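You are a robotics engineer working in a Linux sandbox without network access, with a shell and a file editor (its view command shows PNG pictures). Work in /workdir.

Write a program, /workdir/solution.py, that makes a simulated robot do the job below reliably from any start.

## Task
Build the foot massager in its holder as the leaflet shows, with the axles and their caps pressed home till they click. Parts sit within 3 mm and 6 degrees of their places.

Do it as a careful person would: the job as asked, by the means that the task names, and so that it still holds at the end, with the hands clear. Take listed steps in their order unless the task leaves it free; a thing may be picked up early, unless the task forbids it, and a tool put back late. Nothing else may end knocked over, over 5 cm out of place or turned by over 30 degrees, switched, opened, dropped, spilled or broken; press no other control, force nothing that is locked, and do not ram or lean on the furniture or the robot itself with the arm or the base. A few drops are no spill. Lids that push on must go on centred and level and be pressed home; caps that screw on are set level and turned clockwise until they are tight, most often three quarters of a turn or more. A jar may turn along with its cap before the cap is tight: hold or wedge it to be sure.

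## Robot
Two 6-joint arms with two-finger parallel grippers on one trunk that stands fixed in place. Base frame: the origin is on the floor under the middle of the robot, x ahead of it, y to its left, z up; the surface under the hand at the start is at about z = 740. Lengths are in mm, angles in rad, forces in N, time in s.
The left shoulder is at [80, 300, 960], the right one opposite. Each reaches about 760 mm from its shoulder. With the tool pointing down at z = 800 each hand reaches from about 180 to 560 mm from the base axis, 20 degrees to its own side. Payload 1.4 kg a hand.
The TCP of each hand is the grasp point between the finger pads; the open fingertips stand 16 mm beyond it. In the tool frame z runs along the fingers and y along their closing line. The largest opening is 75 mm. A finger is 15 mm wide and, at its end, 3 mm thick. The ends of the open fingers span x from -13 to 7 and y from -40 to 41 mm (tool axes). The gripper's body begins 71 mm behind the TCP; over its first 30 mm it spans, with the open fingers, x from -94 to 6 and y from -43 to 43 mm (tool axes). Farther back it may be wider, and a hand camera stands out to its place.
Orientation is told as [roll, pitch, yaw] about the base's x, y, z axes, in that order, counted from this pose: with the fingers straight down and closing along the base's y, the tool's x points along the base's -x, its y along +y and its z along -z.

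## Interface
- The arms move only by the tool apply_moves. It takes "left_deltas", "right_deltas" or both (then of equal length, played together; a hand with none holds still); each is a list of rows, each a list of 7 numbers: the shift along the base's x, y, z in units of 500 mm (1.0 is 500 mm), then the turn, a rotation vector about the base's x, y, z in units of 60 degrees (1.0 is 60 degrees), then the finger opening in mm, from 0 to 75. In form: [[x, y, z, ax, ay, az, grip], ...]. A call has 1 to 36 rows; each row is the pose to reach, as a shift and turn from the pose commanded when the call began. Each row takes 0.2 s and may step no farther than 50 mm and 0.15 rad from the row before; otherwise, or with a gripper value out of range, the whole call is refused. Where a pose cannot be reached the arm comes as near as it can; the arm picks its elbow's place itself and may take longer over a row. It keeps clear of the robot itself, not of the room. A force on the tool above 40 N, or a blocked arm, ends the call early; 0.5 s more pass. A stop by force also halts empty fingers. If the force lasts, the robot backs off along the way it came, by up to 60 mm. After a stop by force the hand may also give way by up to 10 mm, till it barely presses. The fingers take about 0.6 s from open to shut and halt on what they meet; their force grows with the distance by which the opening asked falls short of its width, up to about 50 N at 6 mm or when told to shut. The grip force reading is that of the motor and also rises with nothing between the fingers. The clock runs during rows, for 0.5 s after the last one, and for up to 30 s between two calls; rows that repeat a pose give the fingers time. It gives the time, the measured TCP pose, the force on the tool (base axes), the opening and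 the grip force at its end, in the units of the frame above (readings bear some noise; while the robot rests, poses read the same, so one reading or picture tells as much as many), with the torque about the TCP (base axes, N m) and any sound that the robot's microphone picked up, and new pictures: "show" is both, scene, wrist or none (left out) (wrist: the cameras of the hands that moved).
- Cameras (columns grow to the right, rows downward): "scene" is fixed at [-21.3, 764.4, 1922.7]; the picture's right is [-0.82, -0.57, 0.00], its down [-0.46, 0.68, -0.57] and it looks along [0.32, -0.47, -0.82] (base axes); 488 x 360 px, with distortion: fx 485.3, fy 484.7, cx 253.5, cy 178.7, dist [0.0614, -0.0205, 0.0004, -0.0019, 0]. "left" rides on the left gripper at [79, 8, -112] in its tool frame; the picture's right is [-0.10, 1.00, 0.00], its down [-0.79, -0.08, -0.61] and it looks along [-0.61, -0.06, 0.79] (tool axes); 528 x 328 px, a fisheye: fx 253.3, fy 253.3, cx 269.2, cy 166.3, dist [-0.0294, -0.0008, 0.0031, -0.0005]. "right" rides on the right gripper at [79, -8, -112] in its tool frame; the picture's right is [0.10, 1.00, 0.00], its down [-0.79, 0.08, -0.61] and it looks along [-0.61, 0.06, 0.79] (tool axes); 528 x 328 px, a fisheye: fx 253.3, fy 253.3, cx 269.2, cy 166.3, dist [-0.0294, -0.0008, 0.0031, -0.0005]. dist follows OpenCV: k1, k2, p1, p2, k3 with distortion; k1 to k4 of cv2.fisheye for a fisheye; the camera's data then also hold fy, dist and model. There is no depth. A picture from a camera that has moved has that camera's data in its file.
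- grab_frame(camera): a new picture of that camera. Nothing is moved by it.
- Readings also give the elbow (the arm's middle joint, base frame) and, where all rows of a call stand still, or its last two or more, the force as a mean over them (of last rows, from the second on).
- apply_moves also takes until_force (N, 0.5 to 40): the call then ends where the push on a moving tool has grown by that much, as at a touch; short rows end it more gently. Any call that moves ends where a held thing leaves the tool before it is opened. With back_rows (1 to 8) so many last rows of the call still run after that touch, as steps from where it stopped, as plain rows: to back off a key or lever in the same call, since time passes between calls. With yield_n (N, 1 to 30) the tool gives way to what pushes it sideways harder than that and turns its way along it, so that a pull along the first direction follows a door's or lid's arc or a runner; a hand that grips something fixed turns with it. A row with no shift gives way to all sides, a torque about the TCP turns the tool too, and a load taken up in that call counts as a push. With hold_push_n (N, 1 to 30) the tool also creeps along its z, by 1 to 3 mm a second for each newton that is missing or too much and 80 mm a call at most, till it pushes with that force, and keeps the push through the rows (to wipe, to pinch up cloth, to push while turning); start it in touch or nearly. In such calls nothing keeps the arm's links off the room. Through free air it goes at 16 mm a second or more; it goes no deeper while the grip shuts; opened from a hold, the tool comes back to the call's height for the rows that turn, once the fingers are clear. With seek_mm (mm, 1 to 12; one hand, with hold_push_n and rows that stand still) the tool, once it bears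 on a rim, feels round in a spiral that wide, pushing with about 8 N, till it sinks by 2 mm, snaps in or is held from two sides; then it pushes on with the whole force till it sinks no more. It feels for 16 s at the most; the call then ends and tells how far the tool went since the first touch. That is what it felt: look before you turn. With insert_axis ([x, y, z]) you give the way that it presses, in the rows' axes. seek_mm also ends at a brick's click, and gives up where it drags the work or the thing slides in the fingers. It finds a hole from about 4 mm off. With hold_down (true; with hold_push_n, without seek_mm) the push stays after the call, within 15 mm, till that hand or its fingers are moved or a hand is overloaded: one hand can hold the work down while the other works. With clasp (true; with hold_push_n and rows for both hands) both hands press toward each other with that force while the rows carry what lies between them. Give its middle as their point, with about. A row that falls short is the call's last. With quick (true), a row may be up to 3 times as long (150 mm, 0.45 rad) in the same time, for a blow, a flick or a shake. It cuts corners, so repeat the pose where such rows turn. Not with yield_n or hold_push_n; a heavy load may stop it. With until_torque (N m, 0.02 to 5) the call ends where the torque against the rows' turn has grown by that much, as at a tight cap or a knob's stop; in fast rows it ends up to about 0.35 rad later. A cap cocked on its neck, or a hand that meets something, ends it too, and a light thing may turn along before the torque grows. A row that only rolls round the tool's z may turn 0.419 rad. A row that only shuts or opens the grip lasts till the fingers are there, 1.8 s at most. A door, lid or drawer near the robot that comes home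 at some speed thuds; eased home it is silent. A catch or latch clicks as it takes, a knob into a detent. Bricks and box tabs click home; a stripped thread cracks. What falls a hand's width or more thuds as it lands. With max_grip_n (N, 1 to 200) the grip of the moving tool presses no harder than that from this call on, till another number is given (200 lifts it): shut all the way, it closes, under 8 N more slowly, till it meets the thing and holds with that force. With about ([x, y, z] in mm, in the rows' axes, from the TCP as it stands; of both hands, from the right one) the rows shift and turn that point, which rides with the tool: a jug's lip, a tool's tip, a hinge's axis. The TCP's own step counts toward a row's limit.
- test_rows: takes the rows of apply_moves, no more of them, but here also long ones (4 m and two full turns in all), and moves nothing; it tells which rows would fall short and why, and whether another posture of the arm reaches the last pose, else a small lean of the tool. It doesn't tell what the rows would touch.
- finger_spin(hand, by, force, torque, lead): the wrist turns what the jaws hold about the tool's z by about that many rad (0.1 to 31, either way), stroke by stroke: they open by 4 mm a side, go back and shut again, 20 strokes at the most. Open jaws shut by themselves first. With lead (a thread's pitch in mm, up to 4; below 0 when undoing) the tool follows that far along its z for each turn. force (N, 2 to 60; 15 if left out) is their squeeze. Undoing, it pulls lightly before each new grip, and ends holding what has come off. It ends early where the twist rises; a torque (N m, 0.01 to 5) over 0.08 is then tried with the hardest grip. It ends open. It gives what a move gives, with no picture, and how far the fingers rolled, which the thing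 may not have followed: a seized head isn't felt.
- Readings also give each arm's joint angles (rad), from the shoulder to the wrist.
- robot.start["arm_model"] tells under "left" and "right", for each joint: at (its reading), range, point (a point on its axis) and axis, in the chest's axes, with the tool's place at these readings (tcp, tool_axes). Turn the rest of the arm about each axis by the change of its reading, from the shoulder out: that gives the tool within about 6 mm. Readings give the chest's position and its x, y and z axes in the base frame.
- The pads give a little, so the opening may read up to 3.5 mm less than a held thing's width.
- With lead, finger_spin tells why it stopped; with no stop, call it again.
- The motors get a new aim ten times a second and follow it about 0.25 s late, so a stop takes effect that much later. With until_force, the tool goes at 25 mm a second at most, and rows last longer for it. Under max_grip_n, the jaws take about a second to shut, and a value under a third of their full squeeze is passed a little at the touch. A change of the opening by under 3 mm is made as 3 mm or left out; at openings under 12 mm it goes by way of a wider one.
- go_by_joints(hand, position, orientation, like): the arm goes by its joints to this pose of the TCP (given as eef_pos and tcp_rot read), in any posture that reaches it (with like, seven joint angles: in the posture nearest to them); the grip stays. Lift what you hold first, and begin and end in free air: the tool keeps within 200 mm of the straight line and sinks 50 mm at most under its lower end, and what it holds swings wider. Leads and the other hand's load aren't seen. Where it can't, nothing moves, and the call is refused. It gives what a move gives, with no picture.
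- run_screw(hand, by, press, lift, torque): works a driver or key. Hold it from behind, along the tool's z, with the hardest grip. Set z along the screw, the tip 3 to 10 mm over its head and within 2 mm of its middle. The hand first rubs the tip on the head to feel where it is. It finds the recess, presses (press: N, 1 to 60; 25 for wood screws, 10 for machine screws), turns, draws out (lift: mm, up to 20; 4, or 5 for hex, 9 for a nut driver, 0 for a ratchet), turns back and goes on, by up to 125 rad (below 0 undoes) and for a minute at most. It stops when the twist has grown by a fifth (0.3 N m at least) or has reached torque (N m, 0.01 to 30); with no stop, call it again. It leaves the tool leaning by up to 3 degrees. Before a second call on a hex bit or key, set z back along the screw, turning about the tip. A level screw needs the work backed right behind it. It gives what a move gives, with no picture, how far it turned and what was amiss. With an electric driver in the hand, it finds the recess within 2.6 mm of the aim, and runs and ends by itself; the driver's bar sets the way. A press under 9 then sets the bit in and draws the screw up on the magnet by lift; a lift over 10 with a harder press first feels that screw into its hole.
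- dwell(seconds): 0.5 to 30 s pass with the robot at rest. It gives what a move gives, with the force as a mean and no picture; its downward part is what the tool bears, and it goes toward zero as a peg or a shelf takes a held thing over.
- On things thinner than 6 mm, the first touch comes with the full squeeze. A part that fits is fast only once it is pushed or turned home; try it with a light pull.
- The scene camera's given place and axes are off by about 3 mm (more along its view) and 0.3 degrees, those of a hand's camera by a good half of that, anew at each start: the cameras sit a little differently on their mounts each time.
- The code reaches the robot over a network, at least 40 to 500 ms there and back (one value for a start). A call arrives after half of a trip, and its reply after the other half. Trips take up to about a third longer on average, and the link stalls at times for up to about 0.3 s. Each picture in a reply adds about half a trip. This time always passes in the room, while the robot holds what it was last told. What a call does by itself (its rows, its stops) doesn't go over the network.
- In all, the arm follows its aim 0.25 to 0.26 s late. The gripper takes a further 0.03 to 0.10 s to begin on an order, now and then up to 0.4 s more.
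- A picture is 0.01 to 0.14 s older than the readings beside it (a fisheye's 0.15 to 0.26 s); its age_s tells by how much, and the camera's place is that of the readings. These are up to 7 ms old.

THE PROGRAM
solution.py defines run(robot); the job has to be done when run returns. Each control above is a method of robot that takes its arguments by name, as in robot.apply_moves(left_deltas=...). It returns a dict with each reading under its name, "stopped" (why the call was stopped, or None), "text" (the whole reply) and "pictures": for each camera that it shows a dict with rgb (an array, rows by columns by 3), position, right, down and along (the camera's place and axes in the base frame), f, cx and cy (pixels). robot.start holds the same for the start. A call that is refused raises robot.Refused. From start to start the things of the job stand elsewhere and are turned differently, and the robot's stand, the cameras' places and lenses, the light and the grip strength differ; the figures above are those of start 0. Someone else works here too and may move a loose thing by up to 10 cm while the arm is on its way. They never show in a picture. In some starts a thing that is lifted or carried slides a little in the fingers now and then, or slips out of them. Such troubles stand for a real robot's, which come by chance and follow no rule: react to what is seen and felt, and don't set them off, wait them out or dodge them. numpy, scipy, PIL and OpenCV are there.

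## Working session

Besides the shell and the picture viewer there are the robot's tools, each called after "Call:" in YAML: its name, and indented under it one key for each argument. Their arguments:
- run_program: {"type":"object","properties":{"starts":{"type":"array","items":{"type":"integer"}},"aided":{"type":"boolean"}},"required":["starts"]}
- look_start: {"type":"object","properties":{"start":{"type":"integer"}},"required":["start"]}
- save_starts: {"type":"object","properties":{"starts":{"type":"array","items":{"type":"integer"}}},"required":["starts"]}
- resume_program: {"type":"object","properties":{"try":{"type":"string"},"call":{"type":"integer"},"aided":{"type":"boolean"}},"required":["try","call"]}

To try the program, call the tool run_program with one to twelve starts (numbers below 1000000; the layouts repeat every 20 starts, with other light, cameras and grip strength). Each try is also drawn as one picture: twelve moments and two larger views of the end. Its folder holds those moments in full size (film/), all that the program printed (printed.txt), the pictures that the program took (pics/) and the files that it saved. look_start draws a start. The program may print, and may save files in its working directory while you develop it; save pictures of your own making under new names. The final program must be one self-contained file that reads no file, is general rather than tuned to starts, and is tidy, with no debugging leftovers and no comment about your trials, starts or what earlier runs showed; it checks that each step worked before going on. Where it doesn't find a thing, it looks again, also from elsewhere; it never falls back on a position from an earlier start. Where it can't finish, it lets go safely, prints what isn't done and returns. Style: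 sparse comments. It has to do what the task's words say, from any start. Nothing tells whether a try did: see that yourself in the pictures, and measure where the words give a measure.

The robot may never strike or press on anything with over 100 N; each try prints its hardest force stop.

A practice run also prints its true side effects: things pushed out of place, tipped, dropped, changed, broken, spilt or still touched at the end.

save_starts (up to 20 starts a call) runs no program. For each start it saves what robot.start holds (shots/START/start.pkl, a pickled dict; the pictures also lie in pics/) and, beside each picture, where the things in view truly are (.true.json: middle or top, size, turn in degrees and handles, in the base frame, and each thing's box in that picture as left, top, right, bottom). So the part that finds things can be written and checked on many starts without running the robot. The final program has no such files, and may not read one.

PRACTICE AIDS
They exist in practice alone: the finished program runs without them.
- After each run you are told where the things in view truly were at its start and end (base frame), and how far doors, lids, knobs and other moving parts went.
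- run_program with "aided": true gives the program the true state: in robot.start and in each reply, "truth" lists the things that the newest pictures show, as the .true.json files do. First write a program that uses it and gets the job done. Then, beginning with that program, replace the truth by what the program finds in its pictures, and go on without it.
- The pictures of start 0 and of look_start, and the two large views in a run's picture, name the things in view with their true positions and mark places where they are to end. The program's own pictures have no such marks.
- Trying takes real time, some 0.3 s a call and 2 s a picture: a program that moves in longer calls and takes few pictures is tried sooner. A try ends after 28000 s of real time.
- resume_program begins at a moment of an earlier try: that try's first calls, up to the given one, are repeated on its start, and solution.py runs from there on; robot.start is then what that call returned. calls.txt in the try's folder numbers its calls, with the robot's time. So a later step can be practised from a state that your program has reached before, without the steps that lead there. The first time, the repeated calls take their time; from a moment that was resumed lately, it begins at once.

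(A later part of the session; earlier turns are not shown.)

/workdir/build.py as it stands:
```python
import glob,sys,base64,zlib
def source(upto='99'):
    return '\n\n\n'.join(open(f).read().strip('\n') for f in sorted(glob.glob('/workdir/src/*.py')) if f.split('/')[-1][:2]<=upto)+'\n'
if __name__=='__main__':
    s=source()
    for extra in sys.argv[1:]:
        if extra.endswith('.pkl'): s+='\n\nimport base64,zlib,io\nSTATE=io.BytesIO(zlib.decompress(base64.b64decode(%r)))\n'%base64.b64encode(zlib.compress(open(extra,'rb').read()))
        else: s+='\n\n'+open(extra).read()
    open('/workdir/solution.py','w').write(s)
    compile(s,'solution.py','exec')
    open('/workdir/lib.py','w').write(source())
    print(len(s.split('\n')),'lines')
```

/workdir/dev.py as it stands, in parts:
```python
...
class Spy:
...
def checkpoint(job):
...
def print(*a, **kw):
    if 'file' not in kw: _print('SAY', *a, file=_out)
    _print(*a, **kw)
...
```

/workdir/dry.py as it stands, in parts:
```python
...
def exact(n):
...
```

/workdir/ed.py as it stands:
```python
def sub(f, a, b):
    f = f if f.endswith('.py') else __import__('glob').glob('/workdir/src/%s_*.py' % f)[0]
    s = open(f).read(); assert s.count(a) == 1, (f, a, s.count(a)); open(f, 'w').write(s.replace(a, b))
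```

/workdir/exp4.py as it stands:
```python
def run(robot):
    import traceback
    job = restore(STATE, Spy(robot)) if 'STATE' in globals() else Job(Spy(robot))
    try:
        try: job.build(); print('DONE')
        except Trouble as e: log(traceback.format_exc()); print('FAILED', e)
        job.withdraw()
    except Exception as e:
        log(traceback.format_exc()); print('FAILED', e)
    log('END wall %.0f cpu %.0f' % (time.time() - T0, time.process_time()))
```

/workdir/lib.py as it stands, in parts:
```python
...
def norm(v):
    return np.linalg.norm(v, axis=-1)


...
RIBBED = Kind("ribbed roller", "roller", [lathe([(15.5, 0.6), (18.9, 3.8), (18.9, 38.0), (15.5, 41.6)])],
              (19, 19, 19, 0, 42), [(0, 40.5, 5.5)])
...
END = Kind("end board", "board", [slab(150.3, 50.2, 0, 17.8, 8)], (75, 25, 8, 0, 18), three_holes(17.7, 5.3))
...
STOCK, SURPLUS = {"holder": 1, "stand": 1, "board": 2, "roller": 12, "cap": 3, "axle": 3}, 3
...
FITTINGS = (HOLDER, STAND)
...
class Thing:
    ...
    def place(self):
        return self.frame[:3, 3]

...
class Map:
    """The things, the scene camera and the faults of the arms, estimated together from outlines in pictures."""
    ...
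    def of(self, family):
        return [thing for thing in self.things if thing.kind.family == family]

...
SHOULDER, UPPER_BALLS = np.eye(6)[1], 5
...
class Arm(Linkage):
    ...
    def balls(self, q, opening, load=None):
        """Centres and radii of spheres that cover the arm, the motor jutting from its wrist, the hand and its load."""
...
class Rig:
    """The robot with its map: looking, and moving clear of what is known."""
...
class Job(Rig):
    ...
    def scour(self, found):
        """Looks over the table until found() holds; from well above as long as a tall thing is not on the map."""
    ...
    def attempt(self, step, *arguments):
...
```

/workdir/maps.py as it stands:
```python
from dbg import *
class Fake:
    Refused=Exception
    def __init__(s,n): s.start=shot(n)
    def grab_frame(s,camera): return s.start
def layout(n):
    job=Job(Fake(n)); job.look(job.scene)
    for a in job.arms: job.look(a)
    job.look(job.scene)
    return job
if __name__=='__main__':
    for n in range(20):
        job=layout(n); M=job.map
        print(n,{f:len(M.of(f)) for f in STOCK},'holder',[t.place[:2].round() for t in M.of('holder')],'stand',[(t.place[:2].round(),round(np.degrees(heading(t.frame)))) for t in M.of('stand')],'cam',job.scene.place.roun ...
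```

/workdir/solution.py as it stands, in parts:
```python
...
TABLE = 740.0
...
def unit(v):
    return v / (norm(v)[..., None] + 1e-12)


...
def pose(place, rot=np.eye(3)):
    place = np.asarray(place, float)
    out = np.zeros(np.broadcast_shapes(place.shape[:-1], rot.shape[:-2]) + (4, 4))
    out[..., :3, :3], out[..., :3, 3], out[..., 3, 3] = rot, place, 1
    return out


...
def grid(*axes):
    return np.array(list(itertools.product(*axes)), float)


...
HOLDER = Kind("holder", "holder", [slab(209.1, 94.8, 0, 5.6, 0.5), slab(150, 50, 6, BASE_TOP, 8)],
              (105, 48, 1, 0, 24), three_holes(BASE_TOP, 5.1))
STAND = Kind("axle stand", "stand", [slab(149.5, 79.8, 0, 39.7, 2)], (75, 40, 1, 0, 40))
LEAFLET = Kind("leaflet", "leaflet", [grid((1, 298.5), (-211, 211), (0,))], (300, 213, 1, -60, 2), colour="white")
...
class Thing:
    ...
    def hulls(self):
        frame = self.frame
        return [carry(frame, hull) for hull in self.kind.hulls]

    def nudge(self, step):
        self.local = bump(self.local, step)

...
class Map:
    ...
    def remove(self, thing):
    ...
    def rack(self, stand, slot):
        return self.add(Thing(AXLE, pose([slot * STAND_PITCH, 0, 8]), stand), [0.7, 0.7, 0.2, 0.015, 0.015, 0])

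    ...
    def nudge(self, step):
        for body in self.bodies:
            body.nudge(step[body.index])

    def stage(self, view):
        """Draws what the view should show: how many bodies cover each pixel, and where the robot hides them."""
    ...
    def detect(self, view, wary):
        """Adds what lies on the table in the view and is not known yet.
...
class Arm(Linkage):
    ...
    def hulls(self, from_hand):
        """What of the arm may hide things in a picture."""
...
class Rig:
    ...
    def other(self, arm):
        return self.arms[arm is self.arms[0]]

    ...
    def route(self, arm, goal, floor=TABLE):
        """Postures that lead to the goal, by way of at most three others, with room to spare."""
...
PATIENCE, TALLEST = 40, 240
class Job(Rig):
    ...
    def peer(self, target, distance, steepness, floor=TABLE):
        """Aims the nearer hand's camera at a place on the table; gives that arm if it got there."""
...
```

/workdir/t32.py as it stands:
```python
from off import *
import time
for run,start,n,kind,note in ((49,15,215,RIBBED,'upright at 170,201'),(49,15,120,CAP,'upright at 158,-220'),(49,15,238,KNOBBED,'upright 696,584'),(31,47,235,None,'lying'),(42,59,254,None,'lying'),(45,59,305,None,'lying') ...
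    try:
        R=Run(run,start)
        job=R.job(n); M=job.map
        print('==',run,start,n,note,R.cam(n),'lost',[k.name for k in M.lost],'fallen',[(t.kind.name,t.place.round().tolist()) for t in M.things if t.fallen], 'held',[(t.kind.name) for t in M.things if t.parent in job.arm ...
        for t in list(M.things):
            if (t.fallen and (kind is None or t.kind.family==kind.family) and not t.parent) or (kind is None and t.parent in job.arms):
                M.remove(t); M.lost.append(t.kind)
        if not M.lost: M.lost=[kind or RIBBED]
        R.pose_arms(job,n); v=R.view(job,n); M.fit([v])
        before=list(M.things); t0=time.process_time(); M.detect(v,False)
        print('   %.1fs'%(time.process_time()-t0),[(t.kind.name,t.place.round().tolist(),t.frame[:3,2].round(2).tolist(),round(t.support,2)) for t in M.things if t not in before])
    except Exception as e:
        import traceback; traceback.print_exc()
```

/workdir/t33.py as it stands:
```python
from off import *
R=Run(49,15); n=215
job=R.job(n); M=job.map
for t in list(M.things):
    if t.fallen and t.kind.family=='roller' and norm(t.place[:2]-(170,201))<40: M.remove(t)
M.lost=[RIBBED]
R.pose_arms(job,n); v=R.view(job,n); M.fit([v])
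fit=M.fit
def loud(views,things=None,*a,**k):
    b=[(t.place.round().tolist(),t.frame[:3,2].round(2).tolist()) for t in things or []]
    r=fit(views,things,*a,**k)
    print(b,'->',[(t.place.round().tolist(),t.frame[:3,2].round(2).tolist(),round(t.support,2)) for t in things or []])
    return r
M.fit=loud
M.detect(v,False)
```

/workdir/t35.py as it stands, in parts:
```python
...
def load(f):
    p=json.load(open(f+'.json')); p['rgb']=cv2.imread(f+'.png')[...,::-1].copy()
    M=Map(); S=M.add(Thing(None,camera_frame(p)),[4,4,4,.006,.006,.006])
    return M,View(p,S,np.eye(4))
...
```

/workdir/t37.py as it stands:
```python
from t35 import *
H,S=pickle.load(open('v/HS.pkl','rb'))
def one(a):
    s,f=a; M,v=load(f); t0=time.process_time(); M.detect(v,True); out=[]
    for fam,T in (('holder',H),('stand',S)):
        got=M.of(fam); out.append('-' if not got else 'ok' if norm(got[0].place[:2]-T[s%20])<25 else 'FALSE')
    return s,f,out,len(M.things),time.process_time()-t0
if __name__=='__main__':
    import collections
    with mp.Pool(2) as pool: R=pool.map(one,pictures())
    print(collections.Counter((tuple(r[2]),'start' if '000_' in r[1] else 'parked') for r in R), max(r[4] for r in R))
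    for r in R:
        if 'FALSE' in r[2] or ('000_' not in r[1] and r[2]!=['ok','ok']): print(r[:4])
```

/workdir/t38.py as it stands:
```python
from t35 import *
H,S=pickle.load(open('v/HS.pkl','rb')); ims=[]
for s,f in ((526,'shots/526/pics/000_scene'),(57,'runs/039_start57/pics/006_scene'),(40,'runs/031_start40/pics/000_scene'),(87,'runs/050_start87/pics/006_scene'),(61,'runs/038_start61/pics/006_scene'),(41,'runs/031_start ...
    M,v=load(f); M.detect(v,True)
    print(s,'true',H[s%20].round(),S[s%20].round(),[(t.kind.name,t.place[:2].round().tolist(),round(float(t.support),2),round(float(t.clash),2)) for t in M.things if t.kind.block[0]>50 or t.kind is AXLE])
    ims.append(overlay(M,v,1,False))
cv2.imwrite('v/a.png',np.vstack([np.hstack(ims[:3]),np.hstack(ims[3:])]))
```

View /workdir/v/a.png

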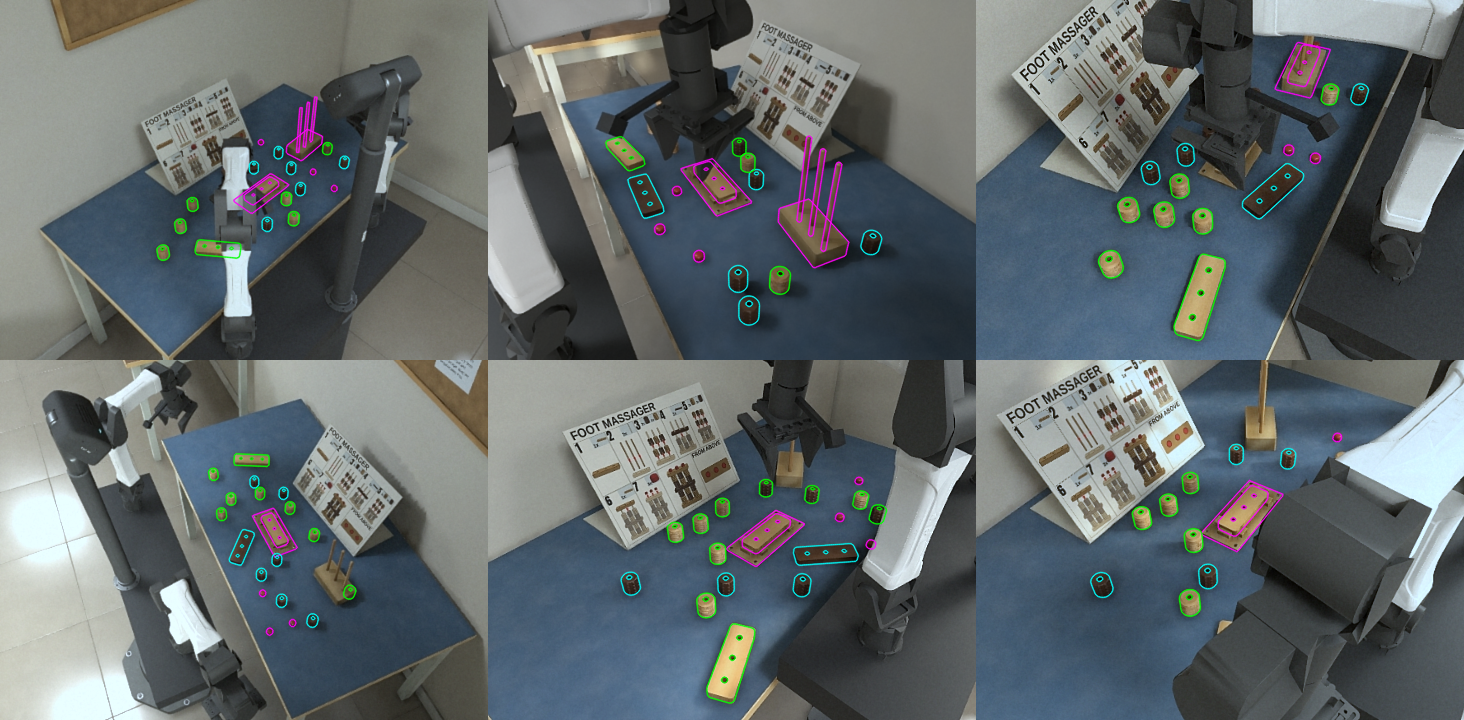

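```bash
cd /workdir && cat > t39.py <<'EOF'
import pickle,numpy as np
R=pickle.load(open('v/t35.pkl','rb')); norm=np.linalg.norm; H,S=pickle.load(open('v/HS.pkl','rb'))
for bonus in (0,0.05,0.08,0.1,0.15,0.2,0.3,1):
    fs=fh=0; left=[]
    for s,f,rows in R:
        got={}
        for r in sorted(rows,key=lambda r:-r[0]-bonus*(r[1]=='holder')):
            if r[1] not in got and all(norm(r[2]-g[2])>80 for g in got.values()): got[r[1]]=r
        a='holder' in got and norm(got['holder'][2]-H[s%20])>70; b='axle stand' in got and norm(got['axle stand'][2]-S[s%20])>70
        fh+=a; fs+=b
        if b: left.append((s,'parked' if '000_' not in f else '',sorted(x[1] for x in got['axle stand'][5])[1]))
    print(bonus,'false holder',fh,'false stand',fs,[(a,b,float(c)) for a,b,c in left] if bonus in(0.1,0.2) else '')
EOF
python3 t39.py; grep -n "Job.build\|def run\|survey\|STATE" dev.py exp4.py
```

```text
0 false holder 1 false stand 8 
0.05 false holder 0 false stand 5 
0.08 false holder 0 false stand 4 
0.1 false holder 0 false stand 2 [(69, '', 0.0), (24, '', 0.0)]
0.15 false holder 1 false stand 2 
0.2 false holder 1 false stand 1 [(24, '', 0.0)]
0.3 false holder 2 false stand 1 
1 false holder 4 false stand 1 
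dev.py:114:wrap(Job, 'survey', lambda j, o: log('SURVEY #%d' % j.robot.n, {f: len(j.map.of(f)) for f in [*STOCK, 'leaflet']}, sum(t.kind is RIBBED for t in j.map.things)))
exp4.py:1:def run(robot):
exp4.py:3:    job = restore(STATE, Spy(robot)) if 'STATE' in globals() else Job(Spy(robot))
```

```bash
cd /workdir && python3 - <<'EOF'
from ed import sub
sub('50','''    def detect(self, view, wary):
        """Adds what lies on the table in the view and is not known yet.

        The holder and the stand have much the same outline; if wary, a stand counts only where it shows an axle.
        """
        self.stage(view)
        added, sightings = [], sorted(self.sightings(view), key=lambda seen: -seen[0] - (wary and seen[1] is STAND))
''','''    def detect(self, view):
        """Adds what lies on the table in the view and is not known yet."""
        self.stage(view)
        added, sightings = [], sorted(self.sightings(view), key=lambda sighting: -sighting[0])
''')
sub('50','''            axles = [self.rack(thing, slot) for slot in self.racked if kind is STAND]
            if wary and axles:
                self.fit([view], [thing, *axles])
                if max(axle.support for axle in axles) < 0.45:
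                    self.remove(added.pop())
''','''            for slot in self.racked if kind is STAND else ():
                self.rack(thing, slot)
''')
sub('50','''        middle = kind.hulls[0].mean(0)
        for rest in rests:
''','''        middle, bonus = kind.hulls[0].mean(0), 0.5 * (kind.block[0] > 50) + 0.1 * (kind is HOLDER)
        for rest in rests:
''')
sub('50','''worth.max() + 0.5 * (kind.block[0] > 50), kind,''','''worth.max() + bonus, kind,''')
sub('70','''        self.map.detect(view, wary=not self.holder)
''','''        self.map.detect(view)
''')
sub('70','''            if (thing.gainsaid or thing.strikes > 2) and thing.kind is not LEAFLET:
''','''            # The holder has much the outline of the stand, but no axles.
            mistaken = not self.holder and sum(axle.gainsaid for axle in self.map.things if axle.parent is thing) > 1
            if (thing.gainsaid or thing.strikes > 2 or mistaken) and thing.kind is not LEAFLET:
''')
EOF
sed -i 's/M.detect(v,False)/M.detect(v)/' t32.py t33.py; sed -i 's/M.detect(v,True)/M.detect(v)/' t37.py t38.py; python3 build.py; awk 'length>120{print FILENAME": "FNR}' solution.py; diff -r src_050 src; cat exp4.py; sed -n 100,125p dev.py
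```

```text
2253 lines
diff -r src_050/50_map.py src/50_map.py
89a90,93
>     def clear(self):
>         while self.things:
>             self.remove(self.things[0])
> 
427c431
<         middle = kind.hulls[0].mean(0)
---
>         middle, bonus = kind.hulls[0].mean(0), 0.5 * (kind.block[0] > 50) + 0.1 * (kind is HOLDER)
448c452
<                 yield worth.max() + 0.5 * (kind.block[0] > 50), kind, shifted(rest, np.r_[at[:2] - centre[:2], TABLE])
---
>                 yield worth.max() + bonus, kind, shifted(rest, np.r_[at[:2] - centre[:2], TABLE])
diff -r src_050/70_rig.py src/70_rig.py
40c40,42
<             if (thing.gainsaid or thing.strikes > 2) and thing.kind is not LEAFLET:
---
>             # The holder has much the outline of the stand, but no axles.
>             mistaken = not self.holder and sum(axle.gainsaid for axle in self.map.things if axle.parent is thing) > 1
>             if (thing.gainsaid or thing.strikes > 2 or mistaken) and thing.kind is not LEAFLET:
163c165
<     def route(self, arm, goal):
---
>     def route(self, arm, goal, floor=TABLE):
166c168
<         ends = self.clearance(arm, np.array([start, goal]), arm.width, load, floor=TABLE + 30)
---
>         ends = self.clearance(arm, np.array([start, goal]), arm.width, load, floor=floor + 30)
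199c201
<             room = (self.clearance(arm, postures, arm.width, load, floor=TABLE + 30) - wanted).min()
---
>             room = (self.clearance(arm, postures, arm.width, load, floor=floor + 30) - wanted).min()
247c249
<     def observe(self, arm, targets, worth, avoid=()):
---
>     def observe(self, arm, targets, worth, avoid=(), floor=TABLE):
258c260,261
<         free = (k for k in order if self.apart(arm, q[k], avoid) and self.clearance(arm, q[k:k + 1], arm.width)[0] > 25)
---
>         free = (k for k in order
>                 if self.apart(arm, q[k], avoid) and self.clearance(arm, q[k:k + 1], arm.width, floor=floor)[0] > 25)
262c265
<                     self.drive(arm, self.route(arm, q[k]))
---
>                     self.drive(arm, self.route(arm, q[k], floor))
diff -r src_050/90_job.py src/90_job.py
10c10
< PATIENCE = 40
---
> PATIENCE, TALLEST = 40, 240
25c25
<     def survey(self):
---
>     def survey(self, first):
28c28
<         self.overview(0)
---
>         self.overview(first)
33c33
<         self.overview(1)
---
>         self.overview(1 - first)
35,36c35,39
<         if not self.map.of("holder"):
<             raise Trouble("the holder is not to be seen")
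---
>         for kind in FITTINGS:
>             if not self.map.of(kind.family):
>                 self.overview(first)
>                 self.map.clear()
>                 raise Trouble(f"the {kind.name} is not to be seen")
45c48
<         """Looks over the table, from above and then patch by patch, until found() holds."""
---
>         """Looks over the table until found() holds; from well above as long as a tall thing is not on the map."""
52c55,56
<             arm = self.peer(np.array([x, y, TABLE]), 330, 1.0)
---
>             tall = 0 if self.map.of("stand") and self.map.of("leaflet") else TALLEST
>             arm = self.peer(np.array([x, y, TABLE]), 330 + tall / 2.5, 1.0, TABLE + tall)
56c60
<     def peer(self, target, distance, steepness):
---
>     def peer(self, target, distance, steepness, floor=TABLE):
63c67
<         return arm if self.observe(arm, target[None], worth) else None
---
>         return arm if self.observe(arm, target[None], worth, floor=floor) else None
590,592c594,596
<         if not self.holder:
<             self.survey()
<             self.clear_up()
---
>         if not any(self.attempt(self.survey, first) for first in (0, 1, 0)):
>             raise Trouble("the table could not be mapped")
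>         self.clear_up()
def run(robot):
    import traceback
    job = restore(STATE, Spy(robot)) if 'STATE' in globals() else Job(Spy(robot))
    try:
        try: job.build(); print('DONE')
        except Trouble as e: log(traceback.format_exc()); print('FAILED', e)
        job.withdraw()
    except Exception as e:
        log(traceback.format_exc()); print('FAILED', e)
    log('END wall %.0f cpu %.0f' % (time.time() - T0, time.process_time()))
def wrap(cls, name, after=None, before=None):
    inner = getattr(cls, name)
    def outer(self, *a, **kw):
        if before: before(self, *a)
        out = inner(self, *a, **kw)
        if after: after(self, out, *a)
        return out
    setattr(cls, name, outer)
wrap(Job, 'advance', before=lambda j, seat: checkpoint(j))
wrap(Job, 'set_aside', before=lambda j, part: (checkpoint(j), log('ASIDE', part.kind.name, part.place.round())))
wrap(Job, 'take', lambda j, o, arm, *a: log('  width', arm.width, 'in hand', arm.load.local[:3, 3], arm.load.local[:3, 2], round(arm.load.support, 2)))
wrap(Planner, 'fetch', lambda p, o, parts, seat, *a: log('PLAN #%d' % p.rig.robot.n, seat, o[0].side, o[1].place.round(), o[2][:3, 2]))
wrap(Planner, 'deliver', lambda p, o, arm, *a: o[0] == 'fit' or log('RELAY', o[0], o[0] == 'leave' and (o[1] @ arm.load.local)[:3, 3].round()))
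wrap(Planner, 'meeting', lambda p, o, arm, *a: log('MEET', o[0][:3, 3].round(), o[0][:3, 2], o[1][:3, 3].round(), o[1][:3, 2]))
wrap(Job, 'survey', lambda j, o: log('SURVEY #%d' % j.robot.n, {f: len(j.map.of(f)) for f in [*STOCK, 'leaflet']}, sum(t.kind is RIBBED for t in j.map.things)))
Job.off = lambda j, arm, seat: carry(inverse(j.mouth(seat)), arm.load.place).round(1)
Job.offp = lambda j, arm, seat: carry(inverse(j.mouth(seat, True)), arm.load.place)[:2].round(1)
wrap(Job, 'dip', lambda j, o, arm, seat, *a: log('  dipped #%d' % j.robot.n, j.off(arm, seat), j.offp(arm, seat), 'F', arm.force))
wrap(Job, 'true_up', lambda j, o, arm, seat: j.robot.n > j.n0 and log('  trued #%d' % j.robot.n, j.robot.n - j.n0, j.offp(arm, seat), 'F', arm.force), before=lambda j, *a: setattr(j, 'n0', j.robot.n))
wrap(Planner, 'take_over', lambda p, o, part: log('TAKEOVER', o[1].side, o[0][:3, 2]))
wrap(Job, 'attach', before=lambda j, arm, seat, eyes: setattr(Job, 'seat', seat))
wrap(Job, 'press', lambda j, o, arm, *a: log('  pressed #%d' % j.robot.n, o, arm.might(arm.q[None]), j.off(arm, j.seat), j.offp(arm, j.seat), lean(arm.load.frame).round(1), 'F', arm.force))
wrap(Job, 'inspect', lambda j, o, step: log('  seated', *[str(j.offset(s).round(1)) + '%.1f' % s.part.support for s in step if s.part], '' if step[0].kind is AXLE else 'tips ' + ' '.join(str(j.offset(s)[:2].round(1)) for s in j.steps[0])))
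wrap(Job, 'redo', before=lambda j, seat: log('REDO #%d' % j.robot.n, seat, j.offset(seat).round(1)))
wrap(Map, 'register', lambda M, o, views, body, spread: o and log('  registered', getattr(body, 'side', 'thing'), o[1][:3].round(1), np.degrees(o[1][3:]).round(1)))
_print = print
```

```bash
cd /workdir && cat > exp19.py <<'EOF'
_sightings, _survey, PASS = Map.sightings, Job.survey, [0]
def sightings(self, view):
    for w, kind, frame in _sightings(self, view):
        if kind is STAND and PASS[0] == 1: continue
        yield w + 0.5 * (kind is STAND and not PASS[1:]) * (1 if norm(frame[:2, 3] - HOLD[0]) < 80 else 0), kind, frame
HOLD = [np.zeros(2)]
def survey(self, first):
    PASS[0] += 1
    return _survey(self, first)
_clear, _detect, _observe = Map.clear, Map.detect, Rig.observe
def clear(self):
    HOLD[0] = self.of('holder')[0].place[:2].copy(); _clear(self)
def detect(self, view):
    _detect(self, view)
    if PASS[0] == 2 and not PASS[1:]:
        PASS.append(1); print('second survey begins with', [(t.kind.name, t.place[:2].round().tolist()) for t in self.things if t.kind in FITTINGS])
LOW = []
def observe(self, arm, *a, **k):
    ok = _observe(self, arm, *a, **k); c, r = arm.balls(arm.angles, 75); LOW.append(int((c[:, 2] - r)[UPPER_BALLS:].min()) if ok else None); return ok
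Map.sightings, Job.survey, Map.clear, Map.detect, Rig.observe = sightings, survey, clear, detect, observe
def run(robot):
    job = Job(Spy(robot))
    ok = any(job.attempt(job.survey, first) for first in (0, 1, 0))
    print(ok, LOW, {f: len(job.map.of(f)) for f in [*STOCK, 'leaflet']}, sum(t.kind is RIBBED for t in job.map.things), [(t.kind.name, t.place[:2].round().tolist()) for t in job.map.things if t.kind in FITTINGS])
EOF
python3 build.py dev.py exp19.py
```

```text
2426 lines
```

Call:
run_program:
  starts: [62,508]

```text
start 62: the program crashed; ended at 141 s after 58 calls; force stops 0; side effects: none; picture: runs/054_start62/film.png
truly, at the start (base frame, mm): ribbed roller middle [277.0, 190.0, 761.0], turned 111.0 degrees; knobbed roller middle [214.0, -158.0, 761.0], turned -95.0 degrees; ribbed roller middle [509.0, -26.0, 761.0], turned -156.0 degrees; knobbed roller middle [317.0, -273.0, 761.0], turned -161.0 degrees; ribbed roller middle [323.0, 265.0, 761.0], turned -100.0 degrees; knobbed roller middle [291.0, -122.0, 761.0], turned -23.0 degrees; middle rail middle [242.0, -3.0, 747.0], turned -91.0 degrees; knobbed roller middle [393.0, -406.0, 761.0], turned -62.0 degrees; ribbed roller middle [498.0, 39.0, 761.0], turned -167.0 degrees; knobbed roller middle [480.0, -89.0, 761.0], turned -10.0 degrees; ribbed roller middle [278.0, -350.0, 761.0], turned -133.0 degrees; knobbed roller middle [353.0, 404.0, 761.0], turned 93.0 degrees; ribbed roller middle [355.0, 207.0, 761.0], turned -2.0 degrees; end board middle [230.0, 378.0, 749.0], turned -90.0 degrees; wooden axle middle [462.0, -192.0, 860.0], turned -85.0 degrees; wooden axle middle [466.0, -240.0, 860.0], turned -85.0 degrees
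truly, at the end (base frame, mm): ribbed roller middle [277.0, 190.0, 761.0], turned 111.0 degrees; knobbed roller middle [214.0, -158.0, 761.0], turned -95.0 degrees; ribbed roller middle [509.0, -26.0, 761.0], turned -156.0 degrees; knobbed roller middle [317.0, -273.0, 761.0], turned -161.0 degrees; ribbed roller middle [323.0, 265.0, 761.0], turned -100.0 degrees; knobbed roller middle [291.0, -122.0, 761.0], turned -23.0 degrees; middle rail middle [242.0, -3.0, 747.0], turned -91.0 degrees; knobbed roller middle [393.0, -406.0, 761.0], turned -62.0 degrees; ribbed roller middle [498.0, 39.0, 761.0], turned -167.0 degrees; knobbed roller middle [480.0, -89.0, 761.0], turned -10.0 degrees; ribbed roller middle [278.0, -350.0, 761.0], turned -133.0 degrees; knobbed roller middle [353.0, 404.0, 761.0], turned 93.0 degrees; ribbed roller middle [355.0, 207.0, 761.0], turned -2.0 degrees; end board middle [230.0, 378.0, 749.0], turned -90.0 degrees; wooden axle middle [462.0, -192.0, 860.0], turned -85.0 degrees; wooden axle middle [466.0, -240.0, 860.0], turned -85.0 degrees
Trying again: the axle stand is not to be seen.
second survey begins with [('axle stand', [378.0, 57.0]), ('holder', [483.0, -271.0])]
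Traceback (most recent call last):
  File "solution.py", line 2424, in run
    ok = any(job.attempt(job.survey, first) for first in (0, 1, 0))
  File "solution.py", line 2424, in <genexpr>
    ok = any(job.attempt(job.survey, first) for first in (0, 1, 0))
             ~~~~~~~~~~~^^^^^^^^^^^^^^^^^^^
  File "solution.py", line 2158, in attempt
    step(*arguments)
    ~~~~^^^^^^^^^^^^
  File "solution.py", line 2410, in survey
    return _survey(self, first)
  File "solution.py", line 2359, in outer
    if after: after(self, out, *a)
              ~~~~~^^^^^^^^^^^^^^^
TypeError: <lambda>() takes 2 positional arguments but 3 were given

start 508: the program crashed; ended at 135 s after 58 calls; force stops 0; side effects: none; picture: runs/054_start508/film.png
truly, at the start (base frame, mm): ribbed roller middle [350.0, 219.0, 761.0], turned -137.0 degrees; knobbed roller middle [396.0, 308.0, 761.0], turned 39.0 degrees; ribbed roller middle [272.0, 236.0, 761.0], turned -60.0 degrees; knobbed roller middle [331.0, -114.0, 761.0], turned 156.0 degrees; ribbed roller middle [291.0, 361.0, 761.0], turned 134.0 degrees; knobbed roller middle [531.0, 364.0, 761.0], turned 106.0 degrees; middle rail middle [294.0, 30.0, 747.0], turned 31.0 degrees; knobbed roller middle [241.0, -169.0, 761.0], turned -81.0 degrees; ribbed roller middle [540.0, 14.0, 761.0], turned 39.0 degrees; knobbed roller middle [592.0, 130.0, 761.0], turned 179.0 degrees; ribbed roller middle [317.0, -183.0, 761.0], turned -161.0 degrees; knobbed roller middle [206.0, 210.0, 761.0], turned 21.0 degrees; ribbed roller middle [536.0, 221.0, 761.0], turned -72.0 degrees; end board middle [370.0, 533.0, 749.0], turned 10.0 degrees; wooden axle middle [664.0, -112.0, 860.0], turned -123.0 degrees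; wooden axle middle [638.0, -152.0, 860.0], turned -123.0 degrees
truly, at the end (base frame, mm): ribbed roller middle [350.0, 219.0, 761.0], turned -137.0 degrees; knobbed roller middle [396.0, 308.0, 761.0], turned 39.0 degrees; ribbed roller middle [272.0, 236.0, 761.0], turned -60.0 degrees; knobbed roller middle [331.0, -114.0, 761.0], turned 156.0 degrees; ribbed roller middle [291.0, 361.0, 761.0], turned 134.0 degrees; knobbed roller middle [531.0, 364.0, 761.0], turned 106.0 degrees; middle rail middle [294.0, 30.0, 747.0], turned 31.0 degrees; knobbed roller middle [241.0, -169.0, 761.0], turned -81.0 degrees; ribbed roller middle [540.0, 14.0, 761.0], turned 39.0 degrees; knobbed roller middle [592.0, 130.0, 761.0], turned 179.0 degrees; ribbed roller middle [317.0, -183.0, 761.0], turned -161.0 degrees; knobbed roller middle [206.0, 210.0, 761.0], turned 21.0 degrees; ribbed roller middle [536.0, 221.0, 761.0], turned -72.0 degrees; end board middle [370.0, 533.0, 749.0], turned 10.0 degrees; wooden axle middle [664.0, -112.0, 860.0], turned -123.0 degrees; wooden axle middle [638.0, -152.0, 860.0], turned -123.0 degrees
Trying again: the axle stand is not to be seen.
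second survey begins with [('axle stand', [418.0, 122.0])]
Traceback (most recent call last):
  File "solution.py", line 2424, in run
    ok = any(job.attempt(job.survey, first) for first in (0, 1, 0))
  File "solution.py", line 2424, in <genexpr>
    ok = any(job.attempt(job.survey, first) for first in (0, 1, 0))
             ~~~~~~~~~~~^^^^^^^^^^^^^^^^^^^
  File "solution.py", line 2158, in attempt
    step(*arguments)
    ~~~~^^^^^^^^^^^^
  File "solution.py", line 2410, in survey
    return _survey(self, first)
  File "solution.py", line 2359, in outer
    if after: after(self, out, *a)
              ~~~~~^^^^^^^^^^^^^^^
TypeError: <lambda>() takes 2 positional arguments but 3 were given
```

```bash
cd /workdir && sed -i "s/wrap(Job, 'survey', lambda j, o: /wrap(Job, 'survey', lambda j, o, *a: /" dev.py && cut -c1-200 runs/054_start62/log.txt; echo; grep -v look runs/054_start508/log.txt | cut -c1-200
```

```text
  look #5 scene moved [0. 0. 0.] 0.00deg sup   0.1s
  MAP #5 14
  registered left [  5.8 -11.2   6.1] [ 1.  -4.3 -4.2]
  look #7 left moved [ 5.5 -9.2  5.9] 5.82deg sup 990999870996  0.3s
  MAP #7  +end[ 457. -247.] +kno[485. -93.] +rib[ 399. -412.] +rib[358. 202.] +rib[ 284. -358.] -end[352. 205.]
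  look #9 left moved [-2.  -1.7 -1.6] 0.86deg sup 099909996199  0.4s
  MAP #9  +rib[327. 260.] +rib[ 492. -181.]
  registered left [-8.2  3.1  0.5] [0.2 0.5 0.2]
  look #11 left moved [-6.7  5.1 -1.3] 0.54deg sup 99000900097980006090  0.4s
  MAP #11  +cap[175. -40.]
  registered left [-3.9  1.8  0.8] [-0.7  0.9 -0.1]
  look #13 left moved [-4.2  2.4 -0.4] 0.71deg sup 0090090069500990  0.3s
  registered right [10.7 -6.5  0.5] [-1.4 -1.7  0.9]
  look #15 right moved [ 6.2 -4.5  1.2] 2.84deg sup 99908699099995779939  0.5s
  MAP #15  +end[ 507. -248.]
  registered right [4.7 4.9 3.3] [-0.4 -0.   0.4]
  look #17 right moved [3.2 3.9 1.3] 0.68deg sup 0959099995989946  0.4s
  look #19 right moved [ 0.1  1.4 -2.3] 0.60deg sup 8908800990902869090475  0.4s
  look #21 right moved [ 0.9 -0.1 -0.4] 0.42deg sup 04009909028790035  0.4s
  look #24 scene moved [ 0.2 -0.2  0.6] 0.05deg sup 9997898889993899999000  0.4s
  look #27 scene moved [ 0.1 -0.1  0.1] 0.01deg sup 9999898889993890959000  0.4s
  look #30 scene moved [0.1 0.  0.1] 0.01deg sup 9998998889993899999000  0.3s
  look #35 scene moved [ 0.1 -0.  -0. ] 0.01deg sup 9999998869993690909000  0.4s
SAY Trying again: the axle stand is not to be seen.
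  look #40 scene moved [0. 0. 0.] 0.00deg sup   0.1s
SAY second survey begins with [('axle stand', [378.0, 57.0]), ('holder', [483.0, -271.0])]
  MAP #40 20
  look #42 left moved [1.1 1.8 3. ] 0.56deg sup 4000902298989790999  0.5s
  MAP #42  +axl[375.  81.] +axl[375.  33.] +axl[375.  81.] +axl[375. 129.] +rib[359. 207.] -axl[377.  10.] -axl[377.  58.] -axl[377. 106.] -axl[377.  58.] -end[368. 207.]
  look #44 left moved [ 0.3 -0.5 -1.5] 0.43deg sup 00250999950009  0.4s
  MAP #44  +end[233. 378.] +axl[376.  75.] +axl[376.  27.] +axl[376.  75.] +axl[376. 123.] +rib[327. 264.] -axl[376.  32.] -axl[376.  80.] -axl[376.  80.] -axl[376. 128.]
  look #46 left moved [-1.2  0.4  0.5] 0.22deg sup 9000080000095096900009  0.4s
  MAP #46  +cap[174. -39.]
  look #48 left moved [-0.4  1.4 -0.2] 0.29deg sup 00090007099050009  0.3s
  look #50 right moved [-0.8 -0.8  0.5] 0.33deg sup 9045869908990999500098  0.5s
  MAP #50 23
  look #52 right moved [0.8 0.7 0.6] 0.24deg sup 09909999959999993  0.3s
  look #54 right moved [ 0.2 -0.1  0.5] 0.18deg sup 89900998909800907099892  0.5s
  look #56 right moved [ 0.5 -0.7  0.2] 0.15deg sup 090099800900499982  0.4s
  look #58 scene moved [-0.1  0.2  0.3] 0.02deg sup 90998889399999990990002  0.4s

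  MAP #5 20
  registered left [ 5.   4.8 -5.3] [1.  3.4 3.5]
  MAP #7  +end[ 626. -152.]
  registered left [  2.9 -10.9  -1.3] [-1.6 -0.2  0.9]
  registered left [ 1.4 -3.7  1.6] [-0.8  0.2  0.1]
  registered right [ 4.1 -7.9  2.2] [-1.9  3.2 -0.7]
  MAP #15  +rib[ 622. -222.]
  registered right [-1.5 -4.7  1. ] [-0.2  0.2  0.3]
  registered right [ 5.   4.8 -1.5] [ 1.4 -0.9 -0.5]
SAY Trying again: the axle stand is not to be seen.
SAY second survey begins with [('axle stand', [418.0, 122.0])]
  MAP #40 18
  MAP #42 22
  MAP #44  +kno[202. 205.]
  registered left [-0.8 -3.2  3.5] [ 0.2 -0.3  1.7]
```

```bash
cd /workdir && python3 - <<'EOF'
from ed import sub
sub('70','''def route(self, arm, goal, floor=TABLE):''','''def route(self, arm, goal, extra=()):''')
sub('70','''arm.width, load, floor=floor + 30)
''','''arm.width, load, extra=extra, floor=TABLE + 30)
''')
sub('70','''arm.width, load, floor=floor + 30) - wanted''','''arm.width, load, extra=extra, floor=TABLE + 30) - wanted''')
sub('70','''avoid=(), floor=TABLE):''','''avoid=(), extra=()):''')
sub('70','''arm.width, floor=floor)[0] > 25)''','''arm.width, extra=extra)[0] > 25)''')
sub('70','''self.route(arm, q[k], floor))''','''self.route(arm, q[k], extra))''')
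sub('70','''            # The holder has much the outline of the stand, but no axles.
            mistaken = not self.holder and sum(axle.gainsaid for axle in self.map.things if axle.parent is thing) > 1
            if (thing.gainsaid or thing.strikes > 2 or mistaken) and thing.kind is not LEAFLET:
''','''            if (thing.gainsaid or thing.strikes > 2 or muddled and thing.kind in FITTINGS) and thing.kind is not LEAFLET:
''')
sub('70','''        for thing in [thing for thing in self.map.things if not thing.parent and thing is not self.holder]:
''','''        # The holder and the stand have much the same outline; missing axles show that one was taken for the other.
        muddled = not self.holder and sum(axle.gainsaid for axle in self.map.of("axle")) > 1
        for thing in [thing for thing in self.map.things if not thing.parent and thing is not self.holder]:
''')
sub('70','''if (thing.gainsaid or thing.strikes > 2 or muddled and thing.kind in FITTINGS) and thing.kind is not LEAFLET:''','''if (thing.gainsaid or thing.strikes > 2) and thing.kind is not LEAFLET or muddled and thing.kind in FITTINGS:''')
sub('90','''PATIENCE, TALLEST = 40, 240
''','''PATIENCE = 40
# The room above the table that the axles or the leaflet may take up.
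TALL_THINGS = (pose([560, 0, TABLE]), (340, 760, 1, 0, 240))
''')
sub('90','''            tall = 0 if self.map.of("stand") and self.map.of("leaflet") else TALLEST
            arm = self.peer(np.array([x, y, TABLE]), 330 + tall / 2.5, 1.0, TABLE + tall)
''','''            unseen = [] if self.map.of("stand") and self.map.of("leaflet") else [TALL_THINGS]
            arm = self.peer(np.array([x, y, TABLE]), 430 if unseen else 330, 1.0, unseen)
''')
sub('90','''steepness, floor=TABLE):''','''steepness, extra=()):''')
sub('90','''worth, floor=floor) else''','''worth, extra=extra) else''')
EOF
python3 build.py; awk 'length>120{print FILENAME": "FNR": "length}' solution.py; cat > t40.py <<'EOF'
from dry import *
job=exact(2); M=job.map
M.remove(M.of('stand')[0])
def drive(arm,postures,pace=30):
    c,r=arm.balls(np.array(postures),75); drive.low=(c[...,2]-r)[:,UPPER_BALLS:].min()
    arm.q=arm.aim=postures[-1].copy(); arm.nudge(np.zeros(len(arm.index)))
job.drive=drive; job.ease=lambda arm:None
for y,x in grid((-110,110,-330,330,-550,550),(280,540)):
    t0=time.process_time(); p=np.array([x,y,TABLE]); arm=job.peer(p,430,1.0,[TALL_THINGS])
    if arm: e=(arm.frame@arm.camera)[:3,3]; print(x,y,arm.side,'low',drive.low.round(),'dist',norm(e-p).round(),'steep',unit(e-p)[2].round(2),'%.1fs'%(time.process_time()-t0))
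    else: print(x,y,None)
EOF
python3 t40.py
```

```text
2255 lines
solution.py: 1103: 121
280.0 -110.0 right low 1009.0 dist 429.0 steep 1.0 0.2s
540.0 -110.0 right low 1024.0 dist 434.0 steep 1.0 0.2s
280.0 110.0 left low 1010.0 dist 429.0 steep 1.0 0.3s
540.0 110.0 left low 1020.0 dist 429.0 steep 0.98 0.4s
280.0 -330.0 right low 1008.0 dist 430.0 steep 1.0 0.3s
540.0 -330.0 right low 1010.0 dist 433.0 steep 0.98 0.2s
280.0 330.0 left low 1018.0 dist 432.0 steep 0.99 0.3s
540.0 330.0 left low 1018.0 dist 478.0 steep 0.89 0.1s
280.0 -550.0 right low 1019.0 dist 429.0 steep 1.0 0.3s
540.0 -550.0 right low 1020.0 dist 422.0 steep 0.99 0.2s
280.0 550.0 left low 1009.0 dist 433.0 steep 0.99 0.3s
540.0 550.0 left low 1011.0 dist 432.0 steep 0.99 0.2s
```

```bash
cd /workdir && python3 - <<'EOF'
from ed import sub
sub('70','''        muddled = not self.holder and sum(axle.gainsaid for axle in self.map.of("axle")) > 1
''','''        muddled = FITTINGS if not self.holder and sum(axle.gainsaid for axle in self.map.of("axle")) > 1 else ()
''')
sub('70','''or muddled and thing.kind in FITTINGS:''','''or thing.kind in muddled:''')
EOF
python3 build.py; awk 'length>120{print FILENAME": "FNR": "length}' solution.py; python3 build.py dev.py exp19.py
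```

```text
2255 lines
2428 lines
```

Call:
run_program:
  starts: [62,508]

```text
start 62: the program ran to its end; ended at 217 s after 97 calls; force stops 0; side effects: none; picture: runs/055_start62/film.png
truly, at the start (base frame, mm): ribbed roller middle [277.0, 190.0, 761.0], turned 111.0 degrees; knobbed roller middle [214.0, -158.0, 761.0], turned -95.0 degrees; ribbed roller middle [509.0, -26.0, 761.0], turned -156.0 degrees; knobbed roller middle [317.0, -273.0, 761.0], turned -161.0 degrees; ribbed roller middle [323.0, 265.0, 761.0], turned -100.0 degrees; knobbed roller middle [291.0, -122.0, 761.0], turned -23.0 degrees; middle rail middle [242.0, -3.0, 747.0], turned -91.0 degrees; knobbed roller middle [393.0, -406.0, 761.0], turned -62.0 degrees; ribbed roller middle [498.0, 39.0, 761.0], turned -167.0 degrees; knobbed roller middle [480.0, -89.0, 761.0], turned -10.0 degrees; ribbed roller middle [278.0, -350.0, 761.0], turned -133.0 degrees; knobbed roller middle [353.0, 404.0, 761.0], turned 93.0 degrees; ribbed roller middle [355.0, 207.0, 761.0], turned -2.0 degrees; end board middle [230.0, 378.0, 749.0], turned -90.0 degrees; wooden axle middle [462.0, -192.0, 860.0], turned -85.0 degrees; wooden axle middle [466.0, -240.0, 860.0], turned -85.0 degrees
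truly, at the end (base frame, mm): ribbed roller middle [277.0, 190.0, 761.0], turned 111.0 degrees; knobbed roller middle [214.0, -158.0, 761.0], turned -95.0 degrees; ribbed roller middle [509.0, -26.0, 761.0], turned -156.0 degrees; knobbed roller middle [317.0, -273.0, 761.0], turned -161.0 degrees; ribbed roller middle [323.0, 265.0, 761.0], turned -100.0 degrees; knobbed roller middle [291.0, -122.0, 761.0], turned -23.0 degrees; middle rail middle [242.0, -3.0, 747.0], turned -91.0 degrees; knobbed roller middle [393.0, -406.0, 761.0], turned -62.0 degrees; ribbed roller middle [498.0, 39.0, 761.0], turned -167.0 degrees; knobbed roller middle [480.0, -89.0, 761.0], turned -10.0 degrees; ribbed roller middle [278.0, -350.0, 761.0], turned -133.0 degrees; knobbed roller middle [353.0, 404.0, 761.0], turned 93.0 degrees; ribbed roller middle [355.0, 207.0, 761.0], turned -2.0 degrees; end board middle [230.0, 378.0, 749.0], turned -90.0 degrees; wooden axle middle [462.0, -192.0, 860.0], turned -85.0 degrees; wooden axle middle [466.0, -240.0, 860.0], turned -85.0 degrees
Trying again: the axle stand is not to be seen.
second survey begins with [('axle stand', [378.0, 58.0]), ('holder', [482.0, -270.0])]
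True [1026, 1032, 1021, 1013, 1019, 1020, 1020, 1017, 1033, 1016, 1020, 1003] {'holder': 1, 'stand': 1, 'board': 2, 'roller': 13, 'cap': 3, 'axle': 3, 'leaflet': 1} 7 [('holder', [385.0, 48.0]), ('axle stand', [472.0, -242.0])]

start 508: the program ran to its end; ended at 203 s after 94 calls; force stops 0; side effects: none; picture: runs/055_start508/film.png
truly, at the start (base frame, mm): ribbed roller middle [350.0, 219.0, 761.0], turned -137.0 degrees; knobbed roller middle [396.0, 308.0, 761.0], turned 39.0 degrees; ribbed roller middle [272.0, 236.0, 761.0], turned -60.0 degrees; knobbed roller middle [331.0, -114.0, 761.0], turned 156.0 degrees; ribbed roller middle [291.0, 361.0, 761.0], turned 134.0 degrees; knobbed roller middle [531.0, 364.0, 761.0], turned 106.0 degrees; middle rail middle [294.0, 30.0, 747.0], turned 31.0 degrees; knobbed roller middle [241.0, -169.0, 761.0], turned -81.0 degrees; ribbed roller middle [540.0, 14.0, 761.0], turned 39.0 degrees; knobbed roller middle [592.0, 130.0, 761.0], turned 179.0 degrees; ribbed roller middle [317.0, -183.0, 761.0], turned -161.0 degrees; knobbed roller middle [206.0, 210.0, 761.0], turned 21.0 degrees; ribbed roller middle [536.0, 221.0, 761.0], turned -72.0 degrees; end board middle [370.0, 533.0, 749.0], turned 10.0 degrees; wooden axle middle [664.0, -112.0, 860.0], turned -123.0 degrees; wooden axle middle [638.0, -152.0, 860.0], turned -123.0 degrees
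truly, at the end (base frame, mm): ribbed roller middle [350.0, 219.0, 761.0], turned -137.0 degrees; knobbed roller middle [396.0, 308.0, 761.0], turned 39.0 degrees; ribbed roller middle [272.0, 236.0, 761.0], turned -60.0 degrees; knobbed roller middle [331.0, -114.0, 761.0], turned 156.0 degrees; ribbed roller middle [291.0, 361.0, 761.0], turned 134.0 degrees; knobbed roller middle [531.0, 364.0, 761.0], turned 106.0 degrees; middle rail middle [294.0, 30.0, 747.0], turned 31.0 degrees; knobbed roller middle [241.0, -169.0, 761.0], turned -81.0 degrees; ribbed roller middle [540.0, 14.0, 761.0], turned 39.0 degrees; knobbed roller middle [592.0, 130.0, 761.0], turned 179.0 degrees; ribbed roller middle [317.0, -183.0, 761.0], turned -161.0 degrees; knobbed roller middle [206.0, 210.0, 761.0], turned 21.0 degrees; ribbed roller middle [536.0, 221.0, 761.0], turned -72.0 degrees; end board middle [370.0, 533.0, 749.0], turned 10.0 degrees; wooden axle middle [664.0, -112.0, 860.0], turned -123.0 degrees; wooden axle middle [638.0, -152.0, 860.0], turned -123.0 degrees
Trying again: the axle stand is not to be seen.
second survey begins with [('axle stand', [416.0, 121.0])]
True [1014, 1024, 1023, 1029, 1042, 1018, 1019, 1013, 1026, 1012, 1021, 1014] {'holder': 1, 'stand': 1, 'board': 2, 'roller': 13, 'cap': 3, 'axle': 3, 'leaflet': 1} 7 [('holder', [425.0, 94.0]), ('axle stand', [632.0, -160.0])]
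```

```bash
cd /workdir && python3 - <<'EOF'
from ed import sub
sub('70','''        muddled = FITTINGS if not self.holder and sum(axle.gainsaid for axle in self.map.of("axle")) > 1 else ()
''','''        if not self.holder and sum(axle.gainsaid for axle in self.map.of("axle")) > 1:
            self.map.clear()
''')
sub('70',''' or thing.kind in muddled:''',''':''')
EOF
sed -n 33,50p src/70_rig.py; cat > exp20.py <<'EOF'
_clear = Map.clear
def clear(self):
    print('cleared'); _clear(self)
Map.clear = clear
def run(robot):
    job = Job(Spy(robot))
    ok = any(job.attempt(job.survey, first) for first in (0, 1, 0))
    checkpoint(job)
    print(ok, [len(job.map.of(f)) for f in [*STOCK, 'leaflet']], 'ribbed', sum(t.kind is RIBBED for t in job.map.things), 'end', sum(t.kind is END for t in job.map.things), [t.place[:2].round().tolist() for t in job.map.things if t.kind in FITTINGS])
EOF
python3 build.py dev.py exp20.py
```

```text
    def look(self, mount):
        """Takes a picture and brings the map up to date: what it gainsays goes, and what is new is added."""
        view, = self.measure(mount)
        if mount is not self.scene and not self.trusts(view):
            return
        # The holder and the stand have much the same outline; missing axles show that one was taken for the other.
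        if not self.holder and sum(axle.gainsaid for axle in self.map.of("axle")) > 1:
            self.map.clear()
        for thing in [thing for thing in self.map.things if not thing.parent and thing is not self.holder]:
            thing.strikes = 0 if thing.support > 0.5 else thing.strikes + (thing.shown > 20 and thing.support < 0.3)
            if (thing.gainsaid or thing.strikes > 2) and thing.kind is not LEAFLET:
                toppled = thing.fallen or self.map.lost and thing.seen > 2 and thing.kind is not STAND
                (self.map.lose if toppled else self.map.remove)(thing)
        self.map.restock(view)
        self.map.detect(view)
        if self.map.of("holder") and not self.map.of("leaflet"):
            self.map.find_leaflet(view, self.map.of("holder")[0])

2414 lines
```

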